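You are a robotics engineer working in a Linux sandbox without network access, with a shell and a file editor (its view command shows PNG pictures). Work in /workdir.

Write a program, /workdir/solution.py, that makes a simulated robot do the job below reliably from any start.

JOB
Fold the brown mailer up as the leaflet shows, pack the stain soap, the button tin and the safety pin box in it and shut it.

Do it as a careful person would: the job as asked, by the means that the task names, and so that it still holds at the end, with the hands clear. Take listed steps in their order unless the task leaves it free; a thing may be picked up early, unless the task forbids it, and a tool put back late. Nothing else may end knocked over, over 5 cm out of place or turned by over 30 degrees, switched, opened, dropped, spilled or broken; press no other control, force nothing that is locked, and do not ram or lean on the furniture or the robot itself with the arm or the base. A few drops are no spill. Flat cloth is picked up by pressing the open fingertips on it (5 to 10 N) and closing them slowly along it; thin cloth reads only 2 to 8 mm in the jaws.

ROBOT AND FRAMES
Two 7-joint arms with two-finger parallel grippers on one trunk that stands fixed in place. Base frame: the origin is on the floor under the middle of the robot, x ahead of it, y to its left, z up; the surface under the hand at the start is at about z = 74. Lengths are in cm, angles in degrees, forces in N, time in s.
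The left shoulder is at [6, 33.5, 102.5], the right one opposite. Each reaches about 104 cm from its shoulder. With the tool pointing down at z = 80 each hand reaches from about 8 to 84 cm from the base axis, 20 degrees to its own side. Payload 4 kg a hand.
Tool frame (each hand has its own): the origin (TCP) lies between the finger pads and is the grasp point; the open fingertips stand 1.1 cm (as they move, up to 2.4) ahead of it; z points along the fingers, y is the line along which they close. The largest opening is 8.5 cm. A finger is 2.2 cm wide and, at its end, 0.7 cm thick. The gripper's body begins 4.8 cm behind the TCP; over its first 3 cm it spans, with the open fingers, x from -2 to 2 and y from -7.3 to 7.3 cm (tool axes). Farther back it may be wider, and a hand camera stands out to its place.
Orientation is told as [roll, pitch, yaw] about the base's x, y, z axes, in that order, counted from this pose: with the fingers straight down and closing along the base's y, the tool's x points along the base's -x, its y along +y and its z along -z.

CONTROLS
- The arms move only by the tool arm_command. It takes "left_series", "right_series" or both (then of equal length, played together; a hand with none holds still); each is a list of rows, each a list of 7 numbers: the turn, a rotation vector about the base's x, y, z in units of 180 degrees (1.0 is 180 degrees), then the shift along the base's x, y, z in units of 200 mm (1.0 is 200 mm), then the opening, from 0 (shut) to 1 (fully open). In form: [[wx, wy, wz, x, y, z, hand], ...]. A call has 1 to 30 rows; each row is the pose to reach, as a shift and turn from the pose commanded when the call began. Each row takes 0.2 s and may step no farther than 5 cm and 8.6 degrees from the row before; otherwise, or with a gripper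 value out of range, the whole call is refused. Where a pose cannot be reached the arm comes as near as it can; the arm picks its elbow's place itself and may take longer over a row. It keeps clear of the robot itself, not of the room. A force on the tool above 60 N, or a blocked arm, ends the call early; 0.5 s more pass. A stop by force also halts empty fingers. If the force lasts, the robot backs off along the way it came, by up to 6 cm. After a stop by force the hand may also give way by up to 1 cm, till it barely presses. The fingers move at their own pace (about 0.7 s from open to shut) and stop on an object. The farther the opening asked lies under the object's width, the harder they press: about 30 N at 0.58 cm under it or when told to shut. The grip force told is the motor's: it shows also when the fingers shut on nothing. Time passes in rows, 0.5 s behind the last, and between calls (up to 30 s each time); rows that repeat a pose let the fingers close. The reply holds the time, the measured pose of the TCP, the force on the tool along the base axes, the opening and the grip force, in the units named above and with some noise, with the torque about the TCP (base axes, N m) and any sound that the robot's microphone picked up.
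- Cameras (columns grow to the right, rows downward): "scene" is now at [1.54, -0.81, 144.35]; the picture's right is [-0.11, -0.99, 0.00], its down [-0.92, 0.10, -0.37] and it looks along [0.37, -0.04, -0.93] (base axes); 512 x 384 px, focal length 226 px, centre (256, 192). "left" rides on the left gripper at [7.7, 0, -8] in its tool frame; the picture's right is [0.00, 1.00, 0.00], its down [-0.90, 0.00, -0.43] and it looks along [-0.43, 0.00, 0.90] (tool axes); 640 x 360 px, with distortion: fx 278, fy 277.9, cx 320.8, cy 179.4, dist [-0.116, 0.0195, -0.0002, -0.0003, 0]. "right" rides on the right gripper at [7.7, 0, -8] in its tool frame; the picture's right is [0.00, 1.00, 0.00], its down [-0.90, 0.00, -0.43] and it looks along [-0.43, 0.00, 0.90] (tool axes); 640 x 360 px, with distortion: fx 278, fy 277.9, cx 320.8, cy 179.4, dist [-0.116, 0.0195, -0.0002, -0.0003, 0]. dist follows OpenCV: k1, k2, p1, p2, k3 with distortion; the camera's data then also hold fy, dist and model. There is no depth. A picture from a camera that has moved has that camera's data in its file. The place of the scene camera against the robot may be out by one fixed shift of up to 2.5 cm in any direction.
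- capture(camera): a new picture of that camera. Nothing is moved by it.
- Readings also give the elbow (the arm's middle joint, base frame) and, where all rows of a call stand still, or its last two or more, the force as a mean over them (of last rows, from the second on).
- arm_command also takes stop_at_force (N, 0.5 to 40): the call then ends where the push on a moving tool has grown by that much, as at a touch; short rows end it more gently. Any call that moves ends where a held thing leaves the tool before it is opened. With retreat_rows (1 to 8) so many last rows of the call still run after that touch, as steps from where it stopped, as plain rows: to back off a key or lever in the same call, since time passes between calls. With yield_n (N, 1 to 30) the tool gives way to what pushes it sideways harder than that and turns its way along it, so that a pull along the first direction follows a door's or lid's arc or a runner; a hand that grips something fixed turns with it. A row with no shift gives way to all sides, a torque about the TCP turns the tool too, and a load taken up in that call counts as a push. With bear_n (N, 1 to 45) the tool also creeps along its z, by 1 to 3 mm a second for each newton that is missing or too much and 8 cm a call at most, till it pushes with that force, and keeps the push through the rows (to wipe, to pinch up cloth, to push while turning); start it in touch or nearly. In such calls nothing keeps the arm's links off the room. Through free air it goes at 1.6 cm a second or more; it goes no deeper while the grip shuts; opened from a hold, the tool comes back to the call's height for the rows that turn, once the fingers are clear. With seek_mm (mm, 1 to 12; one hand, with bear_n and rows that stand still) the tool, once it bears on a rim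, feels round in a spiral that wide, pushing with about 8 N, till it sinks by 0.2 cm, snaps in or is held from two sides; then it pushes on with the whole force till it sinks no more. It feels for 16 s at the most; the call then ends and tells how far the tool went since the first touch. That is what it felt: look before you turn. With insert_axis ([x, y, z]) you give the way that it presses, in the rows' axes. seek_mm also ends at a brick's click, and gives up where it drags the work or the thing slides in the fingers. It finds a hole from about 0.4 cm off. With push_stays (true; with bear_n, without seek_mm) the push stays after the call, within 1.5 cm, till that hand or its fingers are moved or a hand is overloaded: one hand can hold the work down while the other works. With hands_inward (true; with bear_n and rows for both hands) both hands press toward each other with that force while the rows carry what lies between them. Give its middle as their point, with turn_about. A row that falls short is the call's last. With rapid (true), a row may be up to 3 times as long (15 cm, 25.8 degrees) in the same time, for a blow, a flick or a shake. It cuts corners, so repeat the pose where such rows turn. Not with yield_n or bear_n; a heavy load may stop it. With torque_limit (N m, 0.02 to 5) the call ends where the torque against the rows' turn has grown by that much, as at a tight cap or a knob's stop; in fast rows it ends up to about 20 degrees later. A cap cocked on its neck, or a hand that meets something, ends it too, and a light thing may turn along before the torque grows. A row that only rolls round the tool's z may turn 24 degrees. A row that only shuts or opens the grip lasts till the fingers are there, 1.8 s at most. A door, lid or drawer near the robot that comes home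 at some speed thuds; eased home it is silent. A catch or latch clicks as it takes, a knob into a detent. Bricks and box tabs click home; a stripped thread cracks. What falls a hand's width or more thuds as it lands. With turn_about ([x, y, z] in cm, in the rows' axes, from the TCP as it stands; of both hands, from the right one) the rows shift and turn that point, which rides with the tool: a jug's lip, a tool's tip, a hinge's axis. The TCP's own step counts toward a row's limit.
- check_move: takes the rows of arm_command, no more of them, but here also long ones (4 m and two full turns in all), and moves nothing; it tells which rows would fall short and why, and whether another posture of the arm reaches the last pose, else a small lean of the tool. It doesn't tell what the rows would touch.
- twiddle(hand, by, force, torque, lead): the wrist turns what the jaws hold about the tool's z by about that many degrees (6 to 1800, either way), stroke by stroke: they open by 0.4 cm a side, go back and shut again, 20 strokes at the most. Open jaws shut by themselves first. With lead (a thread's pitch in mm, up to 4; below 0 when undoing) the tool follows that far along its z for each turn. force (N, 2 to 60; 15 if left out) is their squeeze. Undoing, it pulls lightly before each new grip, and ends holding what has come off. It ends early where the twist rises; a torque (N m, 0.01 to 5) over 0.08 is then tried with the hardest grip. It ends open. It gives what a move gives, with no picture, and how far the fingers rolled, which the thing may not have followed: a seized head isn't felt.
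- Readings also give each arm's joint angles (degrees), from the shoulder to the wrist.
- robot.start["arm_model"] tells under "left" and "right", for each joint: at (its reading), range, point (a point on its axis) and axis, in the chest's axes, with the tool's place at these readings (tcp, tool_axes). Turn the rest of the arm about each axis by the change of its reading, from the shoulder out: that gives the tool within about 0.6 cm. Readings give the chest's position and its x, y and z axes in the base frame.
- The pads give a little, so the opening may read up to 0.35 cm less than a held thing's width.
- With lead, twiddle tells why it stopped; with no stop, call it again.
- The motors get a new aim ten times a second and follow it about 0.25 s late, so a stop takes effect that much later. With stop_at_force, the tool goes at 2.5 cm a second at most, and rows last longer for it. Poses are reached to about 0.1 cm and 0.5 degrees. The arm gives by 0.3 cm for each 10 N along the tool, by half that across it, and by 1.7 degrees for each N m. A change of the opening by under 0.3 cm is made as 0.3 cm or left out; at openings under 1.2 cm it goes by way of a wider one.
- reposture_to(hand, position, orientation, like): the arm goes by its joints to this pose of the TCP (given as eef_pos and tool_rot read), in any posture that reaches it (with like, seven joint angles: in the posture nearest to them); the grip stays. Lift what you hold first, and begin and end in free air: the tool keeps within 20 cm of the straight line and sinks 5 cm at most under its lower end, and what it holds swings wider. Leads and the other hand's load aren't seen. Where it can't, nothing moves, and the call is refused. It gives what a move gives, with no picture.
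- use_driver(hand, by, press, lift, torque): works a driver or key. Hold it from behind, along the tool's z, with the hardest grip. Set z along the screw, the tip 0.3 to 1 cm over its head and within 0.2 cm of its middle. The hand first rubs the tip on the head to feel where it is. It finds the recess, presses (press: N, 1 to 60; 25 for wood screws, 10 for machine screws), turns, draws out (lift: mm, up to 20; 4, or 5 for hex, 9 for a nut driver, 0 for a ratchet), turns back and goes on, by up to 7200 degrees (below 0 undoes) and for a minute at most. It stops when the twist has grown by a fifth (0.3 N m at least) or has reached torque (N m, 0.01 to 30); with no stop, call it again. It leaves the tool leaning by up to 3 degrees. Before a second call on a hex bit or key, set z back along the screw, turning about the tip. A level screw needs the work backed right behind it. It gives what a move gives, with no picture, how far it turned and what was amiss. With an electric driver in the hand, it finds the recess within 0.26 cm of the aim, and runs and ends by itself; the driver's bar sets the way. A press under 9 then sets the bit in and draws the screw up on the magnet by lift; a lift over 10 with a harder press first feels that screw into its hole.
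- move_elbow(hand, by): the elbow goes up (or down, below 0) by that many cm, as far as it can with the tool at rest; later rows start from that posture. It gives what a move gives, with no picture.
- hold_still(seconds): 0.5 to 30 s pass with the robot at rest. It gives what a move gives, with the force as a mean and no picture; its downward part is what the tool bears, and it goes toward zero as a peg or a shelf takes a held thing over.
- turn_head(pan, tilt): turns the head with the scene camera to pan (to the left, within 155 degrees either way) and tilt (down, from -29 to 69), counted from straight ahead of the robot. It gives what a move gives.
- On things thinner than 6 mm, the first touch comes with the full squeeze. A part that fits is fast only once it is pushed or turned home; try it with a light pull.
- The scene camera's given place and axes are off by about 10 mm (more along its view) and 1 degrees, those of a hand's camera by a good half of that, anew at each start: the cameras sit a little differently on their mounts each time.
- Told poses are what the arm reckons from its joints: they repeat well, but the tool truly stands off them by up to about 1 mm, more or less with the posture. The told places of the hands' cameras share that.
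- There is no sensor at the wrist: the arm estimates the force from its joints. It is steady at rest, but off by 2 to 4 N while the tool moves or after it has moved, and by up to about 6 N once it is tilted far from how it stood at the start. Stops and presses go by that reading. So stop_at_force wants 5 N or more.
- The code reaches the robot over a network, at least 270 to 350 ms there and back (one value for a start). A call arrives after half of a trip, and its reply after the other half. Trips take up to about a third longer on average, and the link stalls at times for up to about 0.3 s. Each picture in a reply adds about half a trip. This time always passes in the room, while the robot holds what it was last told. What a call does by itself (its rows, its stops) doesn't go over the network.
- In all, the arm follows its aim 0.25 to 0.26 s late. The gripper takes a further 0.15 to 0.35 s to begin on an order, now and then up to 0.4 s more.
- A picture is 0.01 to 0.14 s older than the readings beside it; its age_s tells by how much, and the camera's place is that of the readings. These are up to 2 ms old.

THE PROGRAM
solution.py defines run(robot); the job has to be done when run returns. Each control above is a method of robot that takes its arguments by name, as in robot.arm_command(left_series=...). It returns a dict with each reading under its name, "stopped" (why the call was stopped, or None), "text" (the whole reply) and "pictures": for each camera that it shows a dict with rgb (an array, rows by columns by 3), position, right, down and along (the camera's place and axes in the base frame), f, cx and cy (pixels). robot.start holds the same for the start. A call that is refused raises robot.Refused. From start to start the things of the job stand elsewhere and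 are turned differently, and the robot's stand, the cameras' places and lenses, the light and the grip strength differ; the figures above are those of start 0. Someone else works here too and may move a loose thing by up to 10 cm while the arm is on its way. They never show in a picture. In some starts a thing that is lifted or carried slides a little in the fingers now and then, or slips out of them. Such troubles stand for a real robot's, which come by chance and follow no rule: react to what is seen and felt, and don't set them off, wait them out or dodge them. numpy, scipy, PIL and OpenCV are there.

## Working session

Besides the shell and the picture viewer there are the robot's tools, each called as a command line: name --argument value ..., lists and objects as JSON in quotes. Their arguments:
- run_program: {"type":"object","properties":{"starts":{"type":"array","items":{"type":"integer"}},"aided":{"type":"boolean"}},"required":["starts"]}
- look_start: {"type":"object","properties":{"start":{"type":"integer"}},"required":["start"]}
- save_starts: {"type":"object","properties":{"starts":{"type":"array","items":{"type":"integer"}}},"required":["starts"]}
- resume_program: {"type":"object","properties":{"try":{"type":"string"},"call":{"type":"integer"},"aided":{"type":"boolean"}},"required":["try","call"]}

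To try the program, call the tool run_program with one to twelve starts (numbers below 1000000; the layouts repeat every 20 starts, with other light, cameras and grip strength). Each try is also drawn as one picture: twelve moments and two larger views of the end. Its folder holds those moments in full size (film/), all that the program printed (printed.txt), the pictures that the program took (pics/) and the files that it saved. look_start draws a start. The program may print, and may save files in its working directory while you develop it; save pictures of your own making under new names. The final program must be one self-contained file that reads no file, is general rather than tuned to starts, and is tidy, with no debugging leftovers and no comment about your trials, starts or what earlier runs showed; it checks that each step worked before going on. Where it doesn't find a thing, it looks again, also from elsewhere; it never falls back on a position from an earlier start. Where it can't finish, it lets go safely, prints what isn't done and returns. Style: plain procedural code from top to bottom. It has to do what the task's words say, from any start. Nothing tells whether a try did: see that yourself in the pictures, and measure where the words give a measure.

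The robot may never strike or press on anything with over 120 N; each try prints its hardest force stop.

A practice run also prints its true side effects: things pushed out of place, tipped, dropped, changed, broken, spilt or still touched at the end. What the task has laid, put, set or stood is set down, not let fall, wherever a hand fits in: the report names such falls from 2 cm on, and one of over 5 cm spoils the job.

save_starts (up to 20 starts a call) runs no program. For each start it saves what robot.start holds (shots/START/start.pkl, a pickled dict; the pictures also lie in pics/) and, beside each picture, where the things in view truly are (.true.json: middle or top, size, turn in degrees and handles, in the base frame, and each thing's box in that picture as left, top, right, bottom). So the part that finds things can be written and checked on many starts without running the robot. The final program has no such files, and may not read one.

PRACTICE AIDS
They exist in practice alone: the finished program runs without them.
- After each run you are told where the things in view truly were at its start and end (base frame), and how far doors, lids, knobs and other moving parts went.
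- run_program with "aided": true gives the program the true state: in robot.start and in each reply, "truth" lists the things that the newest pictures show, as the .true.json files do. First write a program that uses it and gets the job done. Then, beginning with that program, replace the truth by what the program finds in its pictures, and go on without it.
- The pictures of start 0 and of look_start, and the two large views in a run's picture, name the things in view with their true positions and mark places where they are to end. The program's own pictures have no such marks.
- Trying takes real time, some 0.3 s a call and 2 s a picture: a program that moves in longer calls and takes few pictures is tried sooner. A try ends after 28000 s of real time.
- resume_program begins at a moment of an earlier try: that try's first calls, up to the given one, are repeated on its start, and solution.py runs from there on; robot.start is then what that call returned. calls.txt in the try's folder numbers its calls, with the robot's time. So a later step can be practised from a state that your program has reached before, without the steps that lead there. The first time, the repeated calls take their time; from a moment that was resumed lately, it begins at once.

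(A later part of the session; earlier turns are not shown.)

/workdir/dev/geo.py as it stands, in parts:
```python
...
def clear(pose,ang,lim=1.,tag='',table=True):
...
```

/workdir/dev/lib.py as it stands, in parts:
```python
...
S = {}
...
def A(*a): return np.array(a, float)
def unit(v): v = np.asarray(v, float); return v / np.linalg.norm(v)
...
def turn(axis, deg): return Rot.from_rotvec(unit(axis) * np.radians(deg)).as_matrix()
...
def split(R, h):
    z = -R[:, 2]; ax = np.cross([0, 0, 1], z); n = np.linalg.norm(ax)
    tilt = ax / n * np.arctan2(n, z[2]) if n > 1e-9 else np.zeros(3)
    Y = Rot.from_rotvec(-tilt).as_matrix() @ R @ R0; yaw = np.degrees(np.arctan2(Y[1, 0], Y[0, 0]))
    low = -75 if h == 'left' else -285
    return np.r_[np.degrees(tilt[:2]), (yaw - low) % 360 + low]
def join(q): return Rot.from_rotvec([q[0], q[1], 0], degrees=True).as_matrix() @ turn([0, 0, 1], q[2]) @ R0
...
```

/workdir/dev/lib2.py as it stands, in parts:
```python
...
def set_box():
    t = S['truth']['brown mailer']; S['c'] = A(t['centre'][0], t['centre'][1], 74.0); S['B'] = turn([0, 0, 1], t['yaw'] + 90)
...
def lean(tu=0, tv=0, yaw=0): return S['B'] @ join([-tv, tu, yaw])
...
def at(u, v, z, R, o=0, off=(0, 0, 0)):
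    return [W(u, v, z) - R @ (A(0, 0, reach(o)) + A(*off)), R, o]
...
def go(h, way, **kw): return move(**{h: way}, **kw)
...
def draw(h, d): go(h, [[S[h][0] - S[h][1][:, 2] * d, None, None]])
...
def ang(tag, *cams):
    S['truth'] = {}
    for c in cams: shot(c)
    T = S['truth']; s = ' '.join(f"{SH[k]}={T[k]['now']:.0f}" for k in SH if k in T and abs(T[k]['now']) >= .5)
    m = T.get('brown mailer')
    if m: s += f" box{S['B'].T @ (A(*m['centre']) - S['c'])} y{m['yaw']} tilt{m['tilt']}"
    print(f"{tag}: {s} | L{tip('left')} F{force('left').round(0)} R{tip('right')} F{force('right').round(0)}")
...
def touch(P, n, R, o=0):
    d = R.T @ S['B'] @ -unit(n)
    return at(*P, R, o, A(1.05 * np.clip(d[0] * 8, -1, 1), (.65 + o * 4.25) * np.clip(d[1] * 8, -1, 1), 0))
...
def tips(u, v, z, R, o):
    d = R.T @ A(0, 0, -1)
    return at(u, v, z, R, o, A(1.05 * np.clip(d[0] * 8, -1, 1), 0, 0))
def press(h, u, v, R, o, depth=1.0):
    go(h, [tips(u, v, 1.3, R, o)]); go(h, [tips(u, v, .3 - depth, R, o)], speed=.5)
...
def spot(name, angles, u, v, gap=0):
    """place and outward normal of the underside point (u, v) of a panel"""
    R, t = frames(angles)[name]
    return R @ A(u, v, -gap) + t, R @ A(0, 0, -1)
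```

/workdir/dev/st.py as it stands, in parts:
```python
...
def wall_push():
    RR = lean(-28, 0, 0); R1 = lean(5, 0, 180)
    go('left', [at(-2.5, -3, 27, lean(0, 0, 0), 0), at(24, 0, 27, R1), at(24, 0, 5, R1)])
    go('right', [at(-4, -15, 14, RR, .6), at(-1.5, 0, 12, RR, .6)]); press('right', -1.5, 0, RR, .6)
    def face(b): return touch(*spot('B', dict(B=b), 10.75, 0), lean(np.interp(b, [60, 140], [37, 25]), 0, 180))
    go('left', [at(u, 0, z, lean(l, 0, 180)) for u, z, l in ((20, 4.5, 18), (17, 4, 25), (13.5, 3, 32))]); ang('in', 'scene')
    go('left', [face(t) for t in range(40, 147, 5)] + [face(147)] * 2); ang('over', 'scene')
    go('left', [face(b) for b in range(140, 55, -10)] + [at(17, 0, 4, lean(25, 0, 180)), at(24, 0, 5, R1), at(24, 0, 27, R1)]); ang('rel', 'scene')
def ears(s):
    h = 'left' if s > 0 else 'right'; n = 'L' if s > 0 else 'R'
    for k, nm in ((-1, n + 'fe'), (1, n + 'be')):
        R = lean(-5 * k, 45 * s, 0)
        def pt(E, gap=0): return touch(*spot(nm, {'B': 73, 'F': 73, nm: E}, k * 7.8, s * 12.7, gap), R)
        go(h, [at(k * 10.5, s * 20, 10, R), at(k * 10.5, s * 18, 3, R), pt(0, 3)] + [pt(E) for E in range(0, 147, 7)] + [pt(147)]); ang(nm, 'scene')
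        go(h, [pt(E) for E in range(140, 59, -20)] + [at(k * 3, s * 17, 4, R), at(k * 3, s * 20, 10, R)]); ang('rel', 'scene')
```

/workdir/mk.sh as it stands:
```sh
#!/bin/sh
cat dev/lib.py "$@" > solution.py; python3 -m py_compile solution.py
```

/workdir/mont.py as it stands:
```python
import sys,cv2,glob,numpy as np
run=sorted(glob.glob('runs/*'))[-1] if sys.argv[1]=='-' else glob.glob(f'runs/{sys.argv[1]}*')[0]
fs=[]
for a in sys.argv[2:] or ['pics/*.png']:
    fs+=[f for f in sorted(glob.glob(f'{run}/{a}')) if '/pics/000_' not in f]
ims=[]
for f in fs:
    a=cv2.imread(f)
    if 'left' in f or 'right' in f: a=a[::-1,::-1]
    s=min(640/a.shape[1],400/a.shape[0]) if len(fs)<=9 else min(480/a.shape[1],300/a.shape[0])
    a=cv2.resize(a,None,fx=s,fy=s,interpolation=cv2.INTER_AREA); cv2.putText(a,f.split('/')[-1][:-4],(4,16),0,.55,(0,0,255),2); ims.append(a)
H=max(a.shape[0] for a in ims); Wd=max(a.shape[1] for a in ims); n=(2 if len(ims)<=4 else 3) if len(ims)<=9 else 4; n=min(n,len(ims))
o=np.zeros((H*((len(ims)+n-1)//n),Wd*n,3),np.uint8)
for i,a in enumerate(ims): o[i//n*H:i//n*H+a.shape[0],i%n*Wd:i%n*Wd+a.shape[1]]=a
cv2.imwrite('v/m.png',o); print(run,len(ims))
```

```bash
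cd /workdir && tail -12 runs/020_start15/calls.txt | tr '\n' ';'; ls runs/020_start15/film runs/020_start15/pics | tr '\n' ' '; python3 mont.py 020 'film/0[89]*' 'film/1*'
```

```text
56 128.8 s capture;57 133.9 s arm_command;58 134.2 s capture;59 137.1 s arm_command;60 137.6 s capture;61 144.0 s arm_command;62 145.4 s arm_command;63 152.2 s arm_command;64 154.5 s arm_command;65 155.5 s arm_command;66 157.2 s arm_command;67 160.6 s arm_command;runs/020_start15/film: 00_81s.png 01_88s.png 02_94s.png 03_104s.png 04_113s.png 05_119s.png 06_123s.png 07_129s.png 08_134s.png 09_145s.png 10_154s.png 11_161s.png  runs/020_start15/pics: 053_right.json 053_right.png 062_scene.json 062_scene.png 064_scene.json 064_scene.png 074_scene.json 074_scene.png 076_scene.json 076_scene.png 078_scene.json 078_scene.png 080_scene.json 080_scene.png runs/020_start15 4
```

View /workdir/v/m.png

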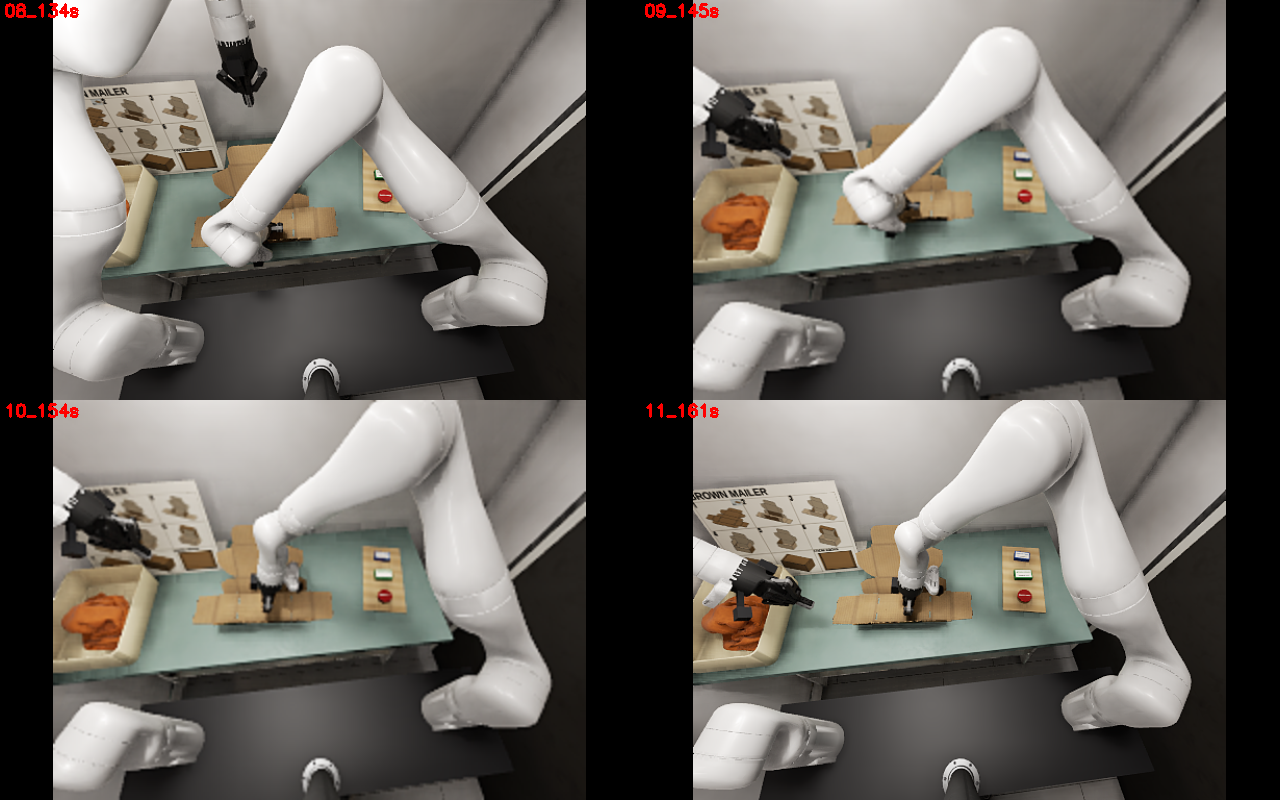

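```bash
cd /workdir
python3 - <<'EOF'
import pickle,numpy as np
np.set_printoptions(precision=3,suppress=True)
d=pickle.load(open('shots/15/start.pkl','rb'))
print(d.keys())
m=d['arm_model']
for h in m:
    print(h); 
    if isinstance(m[h],dict):
        for k,v in m[h].items():
            if isinstance(v,list) and isinstance(v[0],dict):
                for j in v: print('  ',j)
            else: print(' ',k,v)
    else: print(m[h])
EOF
```

```text
dict_keys(['stopped', 'text', 'time_s', 'left_eef_pos', 'left_tool_rot', 'left_wrist_force', 'left_moment', 'left_gripper_width', 'left_gripper_force', 'left_joint angles', 'left_elbow', 'right_eef_pos', 'right_tool_rot', 'right_wrist_force', 'right_moment', 'right_gripper_width', 'right_gripper_force', 'right_joint angles', 'right_elbow', 'chest position', 'chest axes', 'head pan, tilt', 'pictures', 'arm_model'])
left
  at [18.99, 24.37, -21.71, 78.53, 8.99, 78.74, 139.38]
  range [[-175.0, 175.0], [-126.0, 126.0], [-175.0, 175.0], [2.0, 145.0], [-175.0, 175.0], [-117.0, 117.0], [-175.0, 175.0]]
  point [[6.0, 33.0, -12.84], [6.18, 33.51, 0.0], [14.59, 31.29, 19.16], [22.41, 27.97, 38.42], [37.51, 14.16, 34.46], [45.38, 7.37, 32.4], [45.39, 7.36, 15.66]]
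  axis [[0.0, 0.0, -1.0], [0.3254, 0.9456, 0.0], [0.3902, -0.1343, 0.9109], [0.6209, 0.7689, -0.1527], [0.7439, -0.6393, -0.1946], [0.6519, 0.7583, 0.0006], [0.0009, 0.0, -1.0]]
  slides [False, False, False, False, False, False, False]
  tcp [45.4, 7.36, 1.45]
  tool_axes [[-1.0, 0.0012, -0.0009], [0.0012, 1.0, 0.0], [0.0009, 0.0, -1.0]]
right
  at [-37.67, 33.37, -78.41, 84.64, 32.63, 88.11, 140.25]
  range [[-175.0, 175.0], [-126.0, 126.0], [-175.0, 175.0], [2.0, 145.0], [-175.0, 175.0], [-117.0, 117.0], [-175.0, 175.0]]
  point [[6.0, -33.0, -12.84], [5.67, -33.43, 0.0], [14.44, -41.0, 17.57], [23.27, -47.65, 35.48], [38.96, -33.93, 35.16], [47.1, -27.15, 34.82], [47.1, -27.13, 18.07]]
  axis [[0.0, 0.0, 1.0], [0.6112, 0.7915, 0.0], [-0.4354, 0.3362, -0.8351], [-0.5247, 0.6591, 0.5388], [-0.769, -0.6384, 0.032], [-0.6387, 0.7694, -0.0002], [-0.0008, -0.0004, 1.0]]
  slides [False, False, False, False, False, False, False]
  tcp [47.11, -27.12, 3.87]
  tool_axes [[-1.0, 0.0009, -0.0008], [0.0009, 1.0, 0.0004], [0.0008, 0.0004, -1.0]]
```

```bash
cd /workdir && cat > dev/arm.py <<'EOF'
import numpy as np, pickle
from scipy.spatial.transform import Rotation as Rot
from scipy.optimize import least_squares
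AM=pickle.load(open('/workdir/shots/15/start.pkl','rb'))['arm_model']; CH=np.array([0,0,102.49])
def fk(h,q):
    m=AM[h]; R=np.eye(3); t=np.zeros(3); P=[]
    for a,p,q0,qi in zip(m['axis'],m['point'],m['at'],q):
        a=np.array(a)/np.linalg.norm(a); p=np.array(p); P.append(R@p+t+CH)
        r=Rot.from_rotvec(a*np.radians(qi-q0)).as_matrix(); t=R@(p-r@p)+t; R=R@r
    return R@np.array(m['tcp'])+t+CH, R@np.array(m['tool_axes']).T, P
def ik(h,p,R,swivel=15,q0=None):
    s=1 if h=='left' else -1
    def res(q):
        pp,RR,P=fk(h,q); d=P[5]-P[1]; d/=np.linalg.norm(d); up=np.array([0,0,1.])-d*d[2]; up/=np.linalg.norm(up); l=np.cross(up,d)
        e=P[3]-P[1]; sw=np.degrees(np.arctan2(s*e@l,e@up))
        return np.r_[pp-p,Rot.from_matrix(RR@R.T).as_rotvec()*30,(sw-swivel)*.1]
    best=None
    for q7 in (140,0,-140):
        r=least_squares(res,np.array(q0 if q0 is not None else AM[h]['at'][:6]+[q7],float),x_scale=50)
        if best is None or r.cost<best.cost: best=r
        if r.cost<1e-4: break
    q=(best.x+180)%360-180
    return q,best.cost
EOF
cat > /tmp/t.py <<'EOF'
exec(open('dev/geo.py').read()); exec(open('dev/arm.py').read())
for x,y in ((37,12),(45,13),(44,29),(40,5)):
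  S['c']=A(x,y,74); print('box',x,y)
  for nm,h,pose in (('earL yaw0','left',at(-9,13,2,lean(5,45,0))),('earL yaw90','left',at(-9,13,2,lean(5,45,90))),('earL yaw90 back','left',at(9,13,2,lean(-10,45,90))),('earL yaw180','left',at(-9,13,2,lean(5,45,180))),
     ('earR -90','right',at(-9,-13,2,lean(5,-45,-90))),('earR 0','right',at(-9,-13,2,lean(5,-45,0))),('capL 0','left',at(0,9,3,lean(0,20,0))),('capL 180','left',at(0,9,3,lean(0,20,180))),('capR 0','right',at(0,-9,3,lean(0,-20,0))),('holdL','left',at(0,2,0,lean(0,15,0)))):
    q,c=ik(h,*pose[:2]); print('  ',nm,q.round(0),round(c,2))
EOF
python3 /tmp/t.py
```

```text
box 37 12
   earL yaw0 [ -46.   50.  -18.  136.  -42.   33. -107.] 0.0
   earL yaw90 [-46.  50. -18. 136. -42.  33. 163.] 0.0
   earL yaw90 back [-37.  51. -18. 119. -58.  37. 169.] 0.0
   earL yaw180 [ -46.   50.  -18.  135.  138.  -33. -107.] 0.0
   earR -90 [  6.  51. -18. 141.  61. -36.  15.] 0.0
   earR 0 [  6.  51. -18. 141.  62. -36. 105.] 0.0
   capL 0 [ -18.   34.  -25.  131.  -21.   17. -163.] 0.0
   capL 180 [-18.  34. -25. 131. -21.  17.  17.] 0.0
   capR 0 [ 22.  39. -23. 115.  -6.  15. 147.] 0.0
   holdL [  2.  39. -23. 129.  -1.  10. 162.] 0.0
box 45 13
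   earL yaw0 [ -40.   50.  -18.  122.  -37.   42. -120.] 0.0
   earL yaw90 [-40.  50. -18. 122. -37.  42. 150.] 0.0
   earL yaw90 back [-32.  55. -17. 104. -50.  43. 154.] 0.0
   earL yaw180 [ -40.   50.  -18.  122.  143.  -42. -120.] 0.0
   earR -90 [  3.  50. -18. 127. -93.  31. 168.] 0.0
   earR 0 [  3.  50. -18. 127.  87. -31.  78.] 0.0
   capL 0 [ -17.   39.  -23.  116.  -13.   27. -169.] 0.0
   capL 180 [-17.  39. -23. 116. -13.  27.  11.] 0.0
   capR 0 [ 20.  44. -20. 101.  -6.  25. 152.] 0.0
   holdL [ -1.  42. -21. 115.  -1.  21. 167.] 0.0
box 44 29
   earL yaw0 [ -57.   54.  -17.  105.  -16.   60. -125.] 0.0
   earL yaw90 [-57.  54. -17. 105. -16.  60. 145.] 0.0
   earL yaw90 back [-48.  59. -16.  88. -32.  59. 150.] 0.0
   earL yaw180 [ -57.   54.  -17.  105.  164.  -60. -125.] 0.0
   earR -90 [  26.   52.  -18.  114. -108.   26.  160.] 0.0
   earR 0 [ 26.  52. -18. 114.  73. -26.  69.] 0.0
   capL 0 [ -39.   41.  -22.  112.   -8.   37. -153.] 0.0
   capL 180 [-39.  41. -22. 112.  -8.  37.  27.] 0.0
   capR 0 [ 38.  53. -18.  80.   1.  34. 132.] 0.0
   holdL [ -25.   42.  -22.  118.   -2.   25. -170.] 0.0
box 40 5
   earL yaw0 [ -31.   50.  -18.  136.  -62.   31. -100.] 0.0
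   earL yaw90 [-31.  50. -18. 136. -62.  31. 170.] 0.0
   earL yaw90 back [-25.  52. -18. 118. -70.  35. 170.] 0.0
   earL yaw180 [-31.  50. -18. 136. -62.  31.  80.] 0.0
   earR -90 [ -10.   50.  -18.  138.  -94.   32. -175.] 0.0
   earR 0 [-10.  50. -18. 138.  86. -32.  94.] 0.0
   capL 0 [  -5.   36.  -24.  124.  -18.   18. -177.] 0.0
   capL 180 [ -5.  36. -24. 124. -18.  18.   3.] 0.0
   capR 0 [ 11.  39. -23. 118. -12.  17. 163.] 0.0
   holdL [ 12.  41. -22. 119.   3.  15. 150.] 0.0
```

```bash
cd /workdir && cat > /tmp/t.py <<'EOF'
exec(open('dev/geo.py').read())
for tv,yaw,tus in ((-33,-270,(5,-5)),(-45,-120,(5,-10))):
 for k,tu in zip((-1,1),tus):
  R=lean(tu,tv,yaw); nm='Rfe' if k<0 else 'Rbe'; print(k,split(R,'right'))
  for E in (-30,0,30,60,90,120,140):
    P,n=spot(nm,{'B':70,'F':73,nm:E},k*7.8,-12.7)
    clear(touch(P,n,R),{'B':70,'L':0,'F':73,nm:max(E,0),**({'Rfe':74} if k>0 else {})},.6,f' ear {E} {P.round(1)}')
EOF
python3 /tmp/t.py; grep -n "" runs/020_start15/calls.txt | sed -n 44,60p | tr '\n' ';'
```

```text
-1 [  33.    5. -270.]
 ear -30 [ -8.2 -12.1   1.6] wrist [ -6. -29.  30.] finger-Rfe:-1.2
 ear 0 [ -6.4 -12.7   2.2] wrist [ -4. -32.  30.] finger-Rfe:-0.7 pad-Rfe:-0.2
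 ear 30 [ -4.6 -12.3   2.7] wrist [ -3. -31.  30.] finger-Rfe:-0.6 pad-Rfe:-0.1
 ear 60 [ -3.2 -11.    3.1] wrist [ -1. -30.  30.] finger-Rfe:-0.1 pad-Rfe:0.0
 ear 90 [-2.7 -9.1  3.3] wrist [ -0. -28.  31.] pad-Rfe:-0.0 finger-Rfe:0.1
 ear 120 [-3.1 -7.2  3.2] wrist [  0. -26.  30.] pad-Rfe:0.0 finger-Rfe:0.2
 ear 140 [-3.9 -6.2  2.9] wrist [ -0. -25.  30.] pad-Rfe:0.0 finger-Rfe:0.1
1 [  33.   -5. -270.]
 ear -30 [  8.3 -12.1   1.5] wrist [  6. -29.  30.] finger-Rbe:-1.3 box-Rw:-0.0 palm-Rw:0.3 link-Rw:0.4
 ear 0 [  6.5 -12.7   2.1] wrist [  4. -32.  29.] finger-Rbe:-0.7 pad-Rbe:-0.2
 ear 30 [  4.7 -12.3   2.8] wrist [  3. -31.  30.] finger-Rbe:-0.6 pad-Rbe:-0.1
 ear 60 [  3.4 -11.    3.3] wrist [  1. -30.  31.] finger-Rbe:-0.1 pad-Rbe:0.0
 ear 90 [ 2.9 -9.1  3.5] wrist [  0. -28.  31.] pad-Rbe:0.0 finger-Rbe:0.1
 ear 120 [ 3.3 -7.2  3.3] wrist [ -0. -26.  31.] pad-Rbe:0.0 finger-Rbe:0.2
 ear 140 [ 4.  -6.2  3. ] wrist [  1. -25.  30.] link-Rw:-0.1 pad-Rbe:0.0 finger-Rbe:0.2
-1 [  45.    5. -120.]
 ear -30 [ -8.2 -12.1   1.6] wrist [ -7. -36.  25.] finger-Rfe:0.1 pad-table:0.5
 ear 0 [ -6.4 -12.7   2.2] wrist [ -5. -37.  25.] finger-Rfe:-0.8 pad-Rfe:-0.1
 ear 30 [ -4.6 -12.3   2.7] wrist [ -3. -36.  26.] finger-Rfe:-0.3 pad-Rfe:-0.0
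 ear 60 [ -3.2 -11.    3.1] wrist [ -1. -35.  26.] pad-Rfe:-0.0 finger-Rfe:0.1
 ear 90 [-2.7 -9.1  3.3] wrist [ -0. -34.  26.] pad-Rfe:0.0 finger-Rfe:0.2
 ear 120 [-3.1 -7.2  3.2] wrist [ -0. -32.  26.] pad-Rfe:0.0 finger-Rfe:0.3
 ear 140 [-3.9 -6.2  2.9] wrist [ -0. -29.  27.] pad-Rfe:-0.0 finger-Rfe:0.2
1 [  45.  -10. -120.]
 ear -30 [  8.3 -12.1   1.5] wrist [  4. -35.  25.] finger-Rbe:-1.0
 ear 0 [  6.5 -12.7   2.1] wrist [  2. -36.  26.] finger-Rbe:-0.7 pad-Rbe:-0.2
 ear 30 [  4.7 -12.3   2.8] wrist [ -0. -37.  25.] finger-Rbe:-0.6 pad-Rbe:-0.1
 ear 60 [  3.4 -11.    3.3] wrist [ -2. -35.  26.] finger-Rbe:-0.1 pad-Rbe:0.0
 ear 90 [ 2.9 -9.1  3.5] wrist [ -2. -33.  26.] pad-Rbe:0.0 finger-Rbe:0.2
 ear 120 [ 3.3 -7.2  3.3] wrist [ -3. -31.  26.] pad-Rbe:0.0 link-Rfe:0.1 finger-Rbe:0.3 finger-Rfe:0.3
 ear 140 [ 4.  -6.2  3. ] wrist [ -2. -30.  26.] link-Rfe:0.0 pad-Rbe:0.0 finger-Rbe:0.2
44:44 99.4 s capture;45:45 104.2 s arm_command;46:46 104.5 s capture;47:47 105.9 s arm_command;48:48 112.8 s arm_command;49:49 114.5 s arm_command;50:50 117.6 s arm_command;51:51 119.0 s arm_command;52:52 120.7 s arm_command;53:53 122.3 s arm_command;54:54 122.6 s capture;55:55 128.4 s arm_command;56:56 128.8 s capture;57:57 133.9 s arm_command;58:58 134.2 s capture;59:59 137.1 s arm_command;60:60 137.6 s capture;
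```

```bash
cd /workdir && sed -i 's/R = lean(-5 \* k, 45 \* s, 0)/R = lean(-5 * k, 45 * s, 125 * s)/' dev/st.py && sed -i "s/    print(f\"{tag}: {s} | L/    if S.get('q'): s += ' q' + str(np.round(S['last']['left_joint angles']).astype(int)) + str(np.round(S['last']['right_joint angles']).astype(int))\n    print(f\"{tag}: {s} | L/" dev/lib2.py && cat > dev/e8.py <<'EOF'
def main(robot):
    set_box()
    RR = lean(-28, 0, 0)
    go('left', [at(0, 22, 30, lean(0, 20, 150))]); ang('away', 'scene')
    robot.hold_still(seconds=10); ang('wait', 'scene')
    go('right', [tips(-1.5, 0, 2, RR, .6), tips(-1.5, -2, 2, lean(), .5)]); press('right', -1.5, -2, lean(), .5); ang('held', 'scene')
    go('right', [[S['right'][0] + A(8, 0, 0), None, None]], speed=.8); ang('dragged', 'scene'); set_box(); S['q'] = 1
    ears(1)
    go('right', [tips(-1.5, -2, 14, lean(), .5), at(-5, -20, 16, lean(0, -30, -125))])
    RL = lean(0, 0, 180)
    go('left', [at(-2.5, 18, 14, RL, .5), at(-2.5, 2, 14, RL, .5)]); press('left', -2.5, 2, RL, .5)
    ears(-1)
    draw('left', 12); ang('free', 'scene', 'left', 'right')
EOF
./mk.sh dev/lib2.py dev/st.py dev/e8.py
```

```text
(no output)
```

resume_program --try "020_start15" --call 58 --aided true

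```text
start 15: the program ran to its end; ended at 223 s after 38 calls; force stops 0; side effects: none; picture: runs/021_start15/film.png
truly, at the start (base frame, cm): brown mailer middle [37.6, 12.8, 74.1], turned -92.0 degrees; stain soap middle [50.4, -28.5, 75.7], turned -97.0 degrees; brown mailer inside top [38.0, 12.8, 74.3], turned -92.0 degrees; button tin middle [41.5, -26.8, 75.7], turned -101.0 degrees; safety pin box middle [58.7, -30.2, 75.7], turned -106.0 degrees; brown mailer back wall middle [46.4, 12.6, 74.1], turned to -0.0 degrees (shut 90.0, open 0.0); brown mailer right back ear middle [46.0, 1.1, 74.1], turned to 0.0 degrees (shut 90.0, open 0.0); brown mailer right outer wall middle [37.3, 0.3, 74.1], turned to -0.0 degrees (shut 90.0, open 0.0); brown mailer lid middle [55.1, 12.4, 74.1], turned to -0.0 degrees (shut 90.0, open 0.0); brown mailer right lid wing middle [54.8, 1.8, 74.1], turned to 0.0 degrees (shut 90.0, open 0.0); goods board middle [50.4, -28.5, 74.4], turned -101.0 degrees; brown mailer right wall top middle [37.2, -3.2, 74.1], turned to 0.0 degrees (shut 90.0, open 0.0); brown mailer right inner wall middle [37.1, -6.6, 74.1], turned to 0.0 degrees (shut 90.0, open 0.0); brown mailer left back ear middle [46.6, 24.1, 74.1], turned to 0.0 degrees (shut 90.0, open 0.0); brown mailer front wall middle [28.8, 13.1, 74.1], turned to 0.0 degrees (shut 90.0, open 0.0); brown mailer right front ear middle [28.6, 1.6, 74.1], turned to -0.0 degrees (shut 90.0, open 0.0)
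truly, at the end (base frame, cm): brown mailer middle [42.9, 13.3, 74.1], turned -89.0 degrees; stain soap middle [50.4, -28.5, 75.7], turned -97.0 degrees; brown mailer inside top [43.3, 13.3, 74.3], turned -89.0 degrees; button tin middle [41.5, -26.8, 75.7], turned -101.0 degrees; safety pin box middle [58.7, -30.2, 75.7], turned -106.0 degrees; brown mailer front wall middle [36.1, 13.2, 77.0], turned to 67.2 degrees (shut 90.0, open 0.0); brown mailer right inner wall middle [43.1, -6.1, 74.2], turned to -0.0 degrees (shut 90.0, open 0.0); brown mailer left front ear middle [38.3, 22.7, 77.9], turned to 78.6 degrees (shut 90.0, open 0.0); brown mailer right wall top middle [43.1, -2.7, 74.2], turned to -0.0 degrees (shut 90.0, open 0.0); brown mailer right lid wing middle [53.9, 2.9, 84.7], turned to 0.0 degrees (shut 90.0, open 0.0); brown mailer lid middle [53.8, 13.4, 84.7], turned to -3.3 degrees (shut 90.0, open 0.0); brown mailer left back ear middle [47.6, 23.0, 77.9], turned to 73.8 degrees (shut 90.0, open 0.0); brown mailer back wall middle [49.9, 13.3, 77.0], turned to 65.2 degrees (shut 90.0, open 0.0); brown mailer right back ear middle [47.7, 3.8, 77.9], turned to 77.6 degrees (shut 90.0, open 0.0); brown mailer right outer wall middle [43.1, 0.8, 74.2], turned to 0.1 degrees (shut 90.0, open 0.0); brown mailer right front ear middle [38.5, 3.6, 77.9], turned to 76.2 degrees (shut 90.0, open 0.0)
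truly, parts that move: brown mailer back wall turns from 90 (shut) to 0 (open) degrees: -0 at the start, -0 to 138 on the way, 65.2 at the end; brown mailer right back ear turns from 90 (shut) to 0 (open) degrees: 0 at the start, -6.1 to 142.4 on the way, 77.6 at the end; brown mailer right outer wall turns from 90 (shut) to 0 (open) degrees: -0 at the start, -0 to 0.1 on the way, 0.1 at the end; brown mailer lid turns from 90 (shut) to 0 (open) degrees: -0 at the start, -36.6 to 31.1 on the way, -3.3 at the end; brown mailer right lid wing turns from 90 (shut) to 0 (open) degrees: 0 at the start, 0 to 0 on the way, 0 at the end; brown mailer right wall top turns from 90 (shut) to 0 (open) degrees: 0 at the start, 0 to 0 on the way, -0 at the end; brown mailer right inner wall turns from 90 (shut) to 0 (open) degrees: 0 at the start, 0 to 0 on the way, -0 at the end; brown mailer left back ear turns from 90 (shut) to 0 (open) degrees: 0 at the start, -6.1 to 140.8 on the way, 73.8 at the end
-1 box[0.  0.  0.1] y-92.0 tilt0 | L[ 0.15 22.08 29.92] F[ 1. -0.  2.] R[-0.43  0.11  0.79] F[ 2. -5. 18.]
wait: F=74 B=68 LID=-4 Lfe=-1 Lbe=-1 Rfe=-1 Rbe=-1 box[0.  0.  0.1] y-92.0 tilt0 | L[ 0.15 22.08 29.92] F[ 1. -0.  2.] R[-0.43  0.11  0.79] F[ 2. -5. 18.]
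held: F=74 B=68 LID=-4 Lfe=-1 Lbe=-1 Rfe=-1 Rbe=-1 box[0.  0.  0.1] y-92.0 tilt0 | L[ 0.14 22.07 29.94] F[0. 0. 1.] R[-1.53 -1.94  0.28] F[-1. -6. 19.]
dragged: F=74 B=62 LID=-4 Lfe=-1 Lbe=-1 Rfe=-1 Rbe=-1 box[6.88 0.64 0.1 ] y-89.0 tilt0 | L[ 0.14 22.07 29.94] F[1. 1. 1.] R[ 6.2  -1.42  0.04] F[-4. -2. 13.]
Lfe: F=66 B=62 LID=-4 Lfe=145 Lbe=-1 Rfe=-1 Rbe=-1 box[ 0.2 -0.   0.1] y-89.0 tilt0 q[-22  48  -9 121 -56  45 120][ 27  64 -50  78  51  61  93] | L[-3.01  5.58  3.05] F[ 2. -1.  0.] R[-0.63 -2.05  0.02] F[-2. -0. 11.]
rel: F=66 B=62 LID=-4 Lfe=79 Rfe=-1 Rbe=-1 box[ 0.2 -0.   0.1] y-89.0 tilt0 q[-33  40   2 110 -37  68 115][ 27  64 -50  78  51  61  93] | L[-2.97 20.09  9.97] F[ 0. -1. -0.] R[-0.63 -2.06  0.02] F[-2. -0. 12.]
Lbe: F=66 B=66 Lfe=79 Lbe=140 Rfe=-1 Rbe=-1 box[ 0.2 -0.   0.1] y-89.0 tilt0 q[-25  50 -13 119 -64  40 130][ 27  64 -50  78  51  61  93] | L[3.19 6.26 2.37] F[-2. -1.  1.] R[-0.62 -2.05  0.02] F[-2. -0. 12.]
rel: F=66 B=66 Lfe=79 Lbe=74 Rfe=-1 Rbe=-1 box[ 0.2 -0.   0.1] y-89.0 tilt0 q[-35  41  -3 108 -44  63 120][ 27  64 -50  78  51  61  93] | L[ 3.03 20.07  9.93] F[ 0. -1. -4.] R[-0.62 -2.06  0.02] F[-1. -0. 11.]
Rfe: F=69 B=66 LID=-3 Lfe=79 Lbe=74 Rbe=-1 box[ 0.2 -0.   0.1] y-89.0 tilt0 q[ 36  37  12 119 -17  25 -12][ -8  64 -51 113  -2   6  41] | L[-2.37  2.01  0.27] F[-2.  1. 27.] R[-3.06 -5.49  3.09] F[ 3. -2. -1.]
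rel: F=67 B=66 LID=-3 Lfe=79 Lbe=74 Rfe=76 Rbe=-1 box[ 0.2 -0.   0.1] y-89.0 tilt0 q[ 36  37  12 119 -17  25 -12][-34  56 -60 119   1  23  45] | L[-2.36  2.01  0.27] F[-1.  1. 27.] R[ -3.02 -19.89  10.03] F[ 1.  0. -2.]
Rbe: F=67 B=67 LID=-3 Lfe=79 Lbe=74 Rfe=76 Rbe=142 box[ 0.2 -0.   0.1] y-89.0 tilt0 q[ 36  37  12 119 -17  25 -12][ -8  64 -49 112   2  -2  41] | L[-2.35  2.    0.27] F[-1.  1. 27.] R[ 3.07 -6.17  2.41] F[ 3. -0.  1.]
rel: F=67 B=65 Lfe=79 Lbe=74 Rfe=76 Rbe=78 box[ 0.2 -0.   0.1] y-89.0 tilt0 q[ 36  37  12 119 -17  25 -12][-34  56 -60 118   6  15  45] | L[-2.35  2.    0.27] F[-1.  1. 27.] R[  2.95 -20.05   9.96] F[ 2. -1. -1.]
free: F=67 B=65 LID=-3 Lfe=79 Lbe=74 Rfe=76 Rbe=78 box[ 0.2 -0.   0.1] y-89.0 tilt0 q[ 40  24  18 113 -10  45 -18][-34  56 -60 118   6  15  45] | L[-2.54  2.06 11.41] F[-1.  0. -1.] R[  2.99 -20.     9.94] F[ 1. -1. -1.]
```

```bash
cd /workdir
cat >> dev/st.py <<'EOF'
def side_angles(s, O, rho):
    n = 'L' if s > 0 else 'R'
    return {n + 'o': O, n + 't': rho / 2, n + 'i': rho / 2}
def side_lift(s, top=1.0):
    h = 'left' if s > 0 else 'right'; n = 'L' if s > 0 else 'R'; R = lean(0, 0, 90 * s)
    go(h, [at(0, s * 24.5, 12, R), at(0, s * 24.5, 1, R)])
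    go(h, [at(0, s * 24.5, -.1, R)] + [at(0, s * 23.2, -.15, R)] * 3, speed=.4); ang('touch', 'scene')
    def path(t):
        P = spot(n + 'i', side_angles(s, 14 * t, 60 * t), 0, s * 22.45, -.1)[0]
        P = P - unit(P - A(0, s * 9.3, .15)) * .3
        return at(0, P[1] + s * 1.05, P[2] - .25, R)
    for a, b in ((0, .33), (.33, .66), (.66, top)):
        go(h, [path(t) for t in np.linspace(a, b, 6)]); ang(f'lift {b}', 'scene')
    go(h, [path(t) for t in np.linspace(top, .4, 4)] + [at(0, s * 25, 3, R), at(0, s * 26, 8, R)]); ang('rel', 'scene')
def cap(s, yaw, U=0, tu=0):
    h = 'left' if s > 0 else 'right'; n = 'L' if s > 0 else 'R'
    def inner(P, l, w, side):
        R = S['B'] @ turn([0, 1, 0], tu) @ join([-s * l, 0, yaw]); y = R[:, 1] * np.sign(R[:, 1] @ S['B'] @ A(0, s, 0)); o = w / 8.5
        p, _, _ = at(*P, R, o); return [p + y * (w / 2 + side), R, o]
    def one(O, rho, d, l, w, side): return inner(spot(n + 'i', side_angles(s, O, rho), U, s * (16.3 + d))[0], l, w, side)
    def two(O, rho, d, r):
        a = side_angles(s, O, rho); I = spot(n + 'i', a, U, s * (16.3 + d))[0]; Q = spot(n + 'o', a, U, s * (9.3 + r))[0]; k = Q - I
        return inner(I, np.degrees(np.arctan2(-k[2], s * k[1])), np.linalg.norm(k), 0)
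    go(h, [inner(A(U, s * 25, 8), 48, 0, .65), inner(A(U, s * 23, 1.4), 48, 0, .65), inner(A(U, s * 20.3, 1.4), 48, 0, .65)]); ang('under', 'scene')
    go(h, [inner(A(U, s * 18.9, 3.8), 48, 0, .65), one(22, 46, 3.5, 48, 0, .65), one(35, 60, 3.7, 45, 2, .65)], speed=1); ang('35 60', 'scene')
    go(h, [one(50, 80, 4, 35, 5, .65), one(50, 80, 4, 35, 5, .65)], speed=1); ang('50 80', 'scene')
    go(h, [one(58, 90, 4.1, 32, 6.5, .3), one(65, 100, 4.3, 30, 7, 0)], speed=1); ang('65 100', 'scene')
    for k in ((75, 108, 4.5, 3.4), (86, 115, 4.5, 3), (90, 140, 4.5, 2.2), (90, 165, 4.5, 2), (90, 180, 4.5, 2)):
        g = two(*k); r = go(h, [g, g, g], speed=1); ang(f'{k} w{r[h + "_gripper_width"]} f{r[h + "_gripper_force"]}', 'scene')
        if 'sound' in r['text'] or 'click' in r['text']: print(r['text'][-300:])
    r = go(h, [[None, None, 0]] * 4); ang(f'shut w{r[h + "_gripper_width"]} f{r[h + "_gripper_force"]}', 'scene'); print(r['text'][-300:])
    go(h, [[None, None, .3]] * 3); draw(h, 10); ang('open', 'scene')
EOF
cat > dev/e8.py <<'EOF'
def main(robot):
    set_box()
    RL = lean(-3, 10, 270)
    go('left', [at(-2.5, 5, 14, lean(0, 0, 200), .25), at(-.5, 6, 14, RL, .25)]); press('left', -.5, 5.5, RL, .25)
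    side_lift(-1); cap(-1, 0)
    draw('left', 12); ang('free', 'scene', 'left', 'right')
EOF
./mk.sh dev/lib2.py dev/st.py dev/e8.py; tail -4 runs/021_start15/calls.txt
```

```text
93 221.7 s arm_command
94 222.0 s capture
95 222.6 s capture
96 223.1 s capture
```

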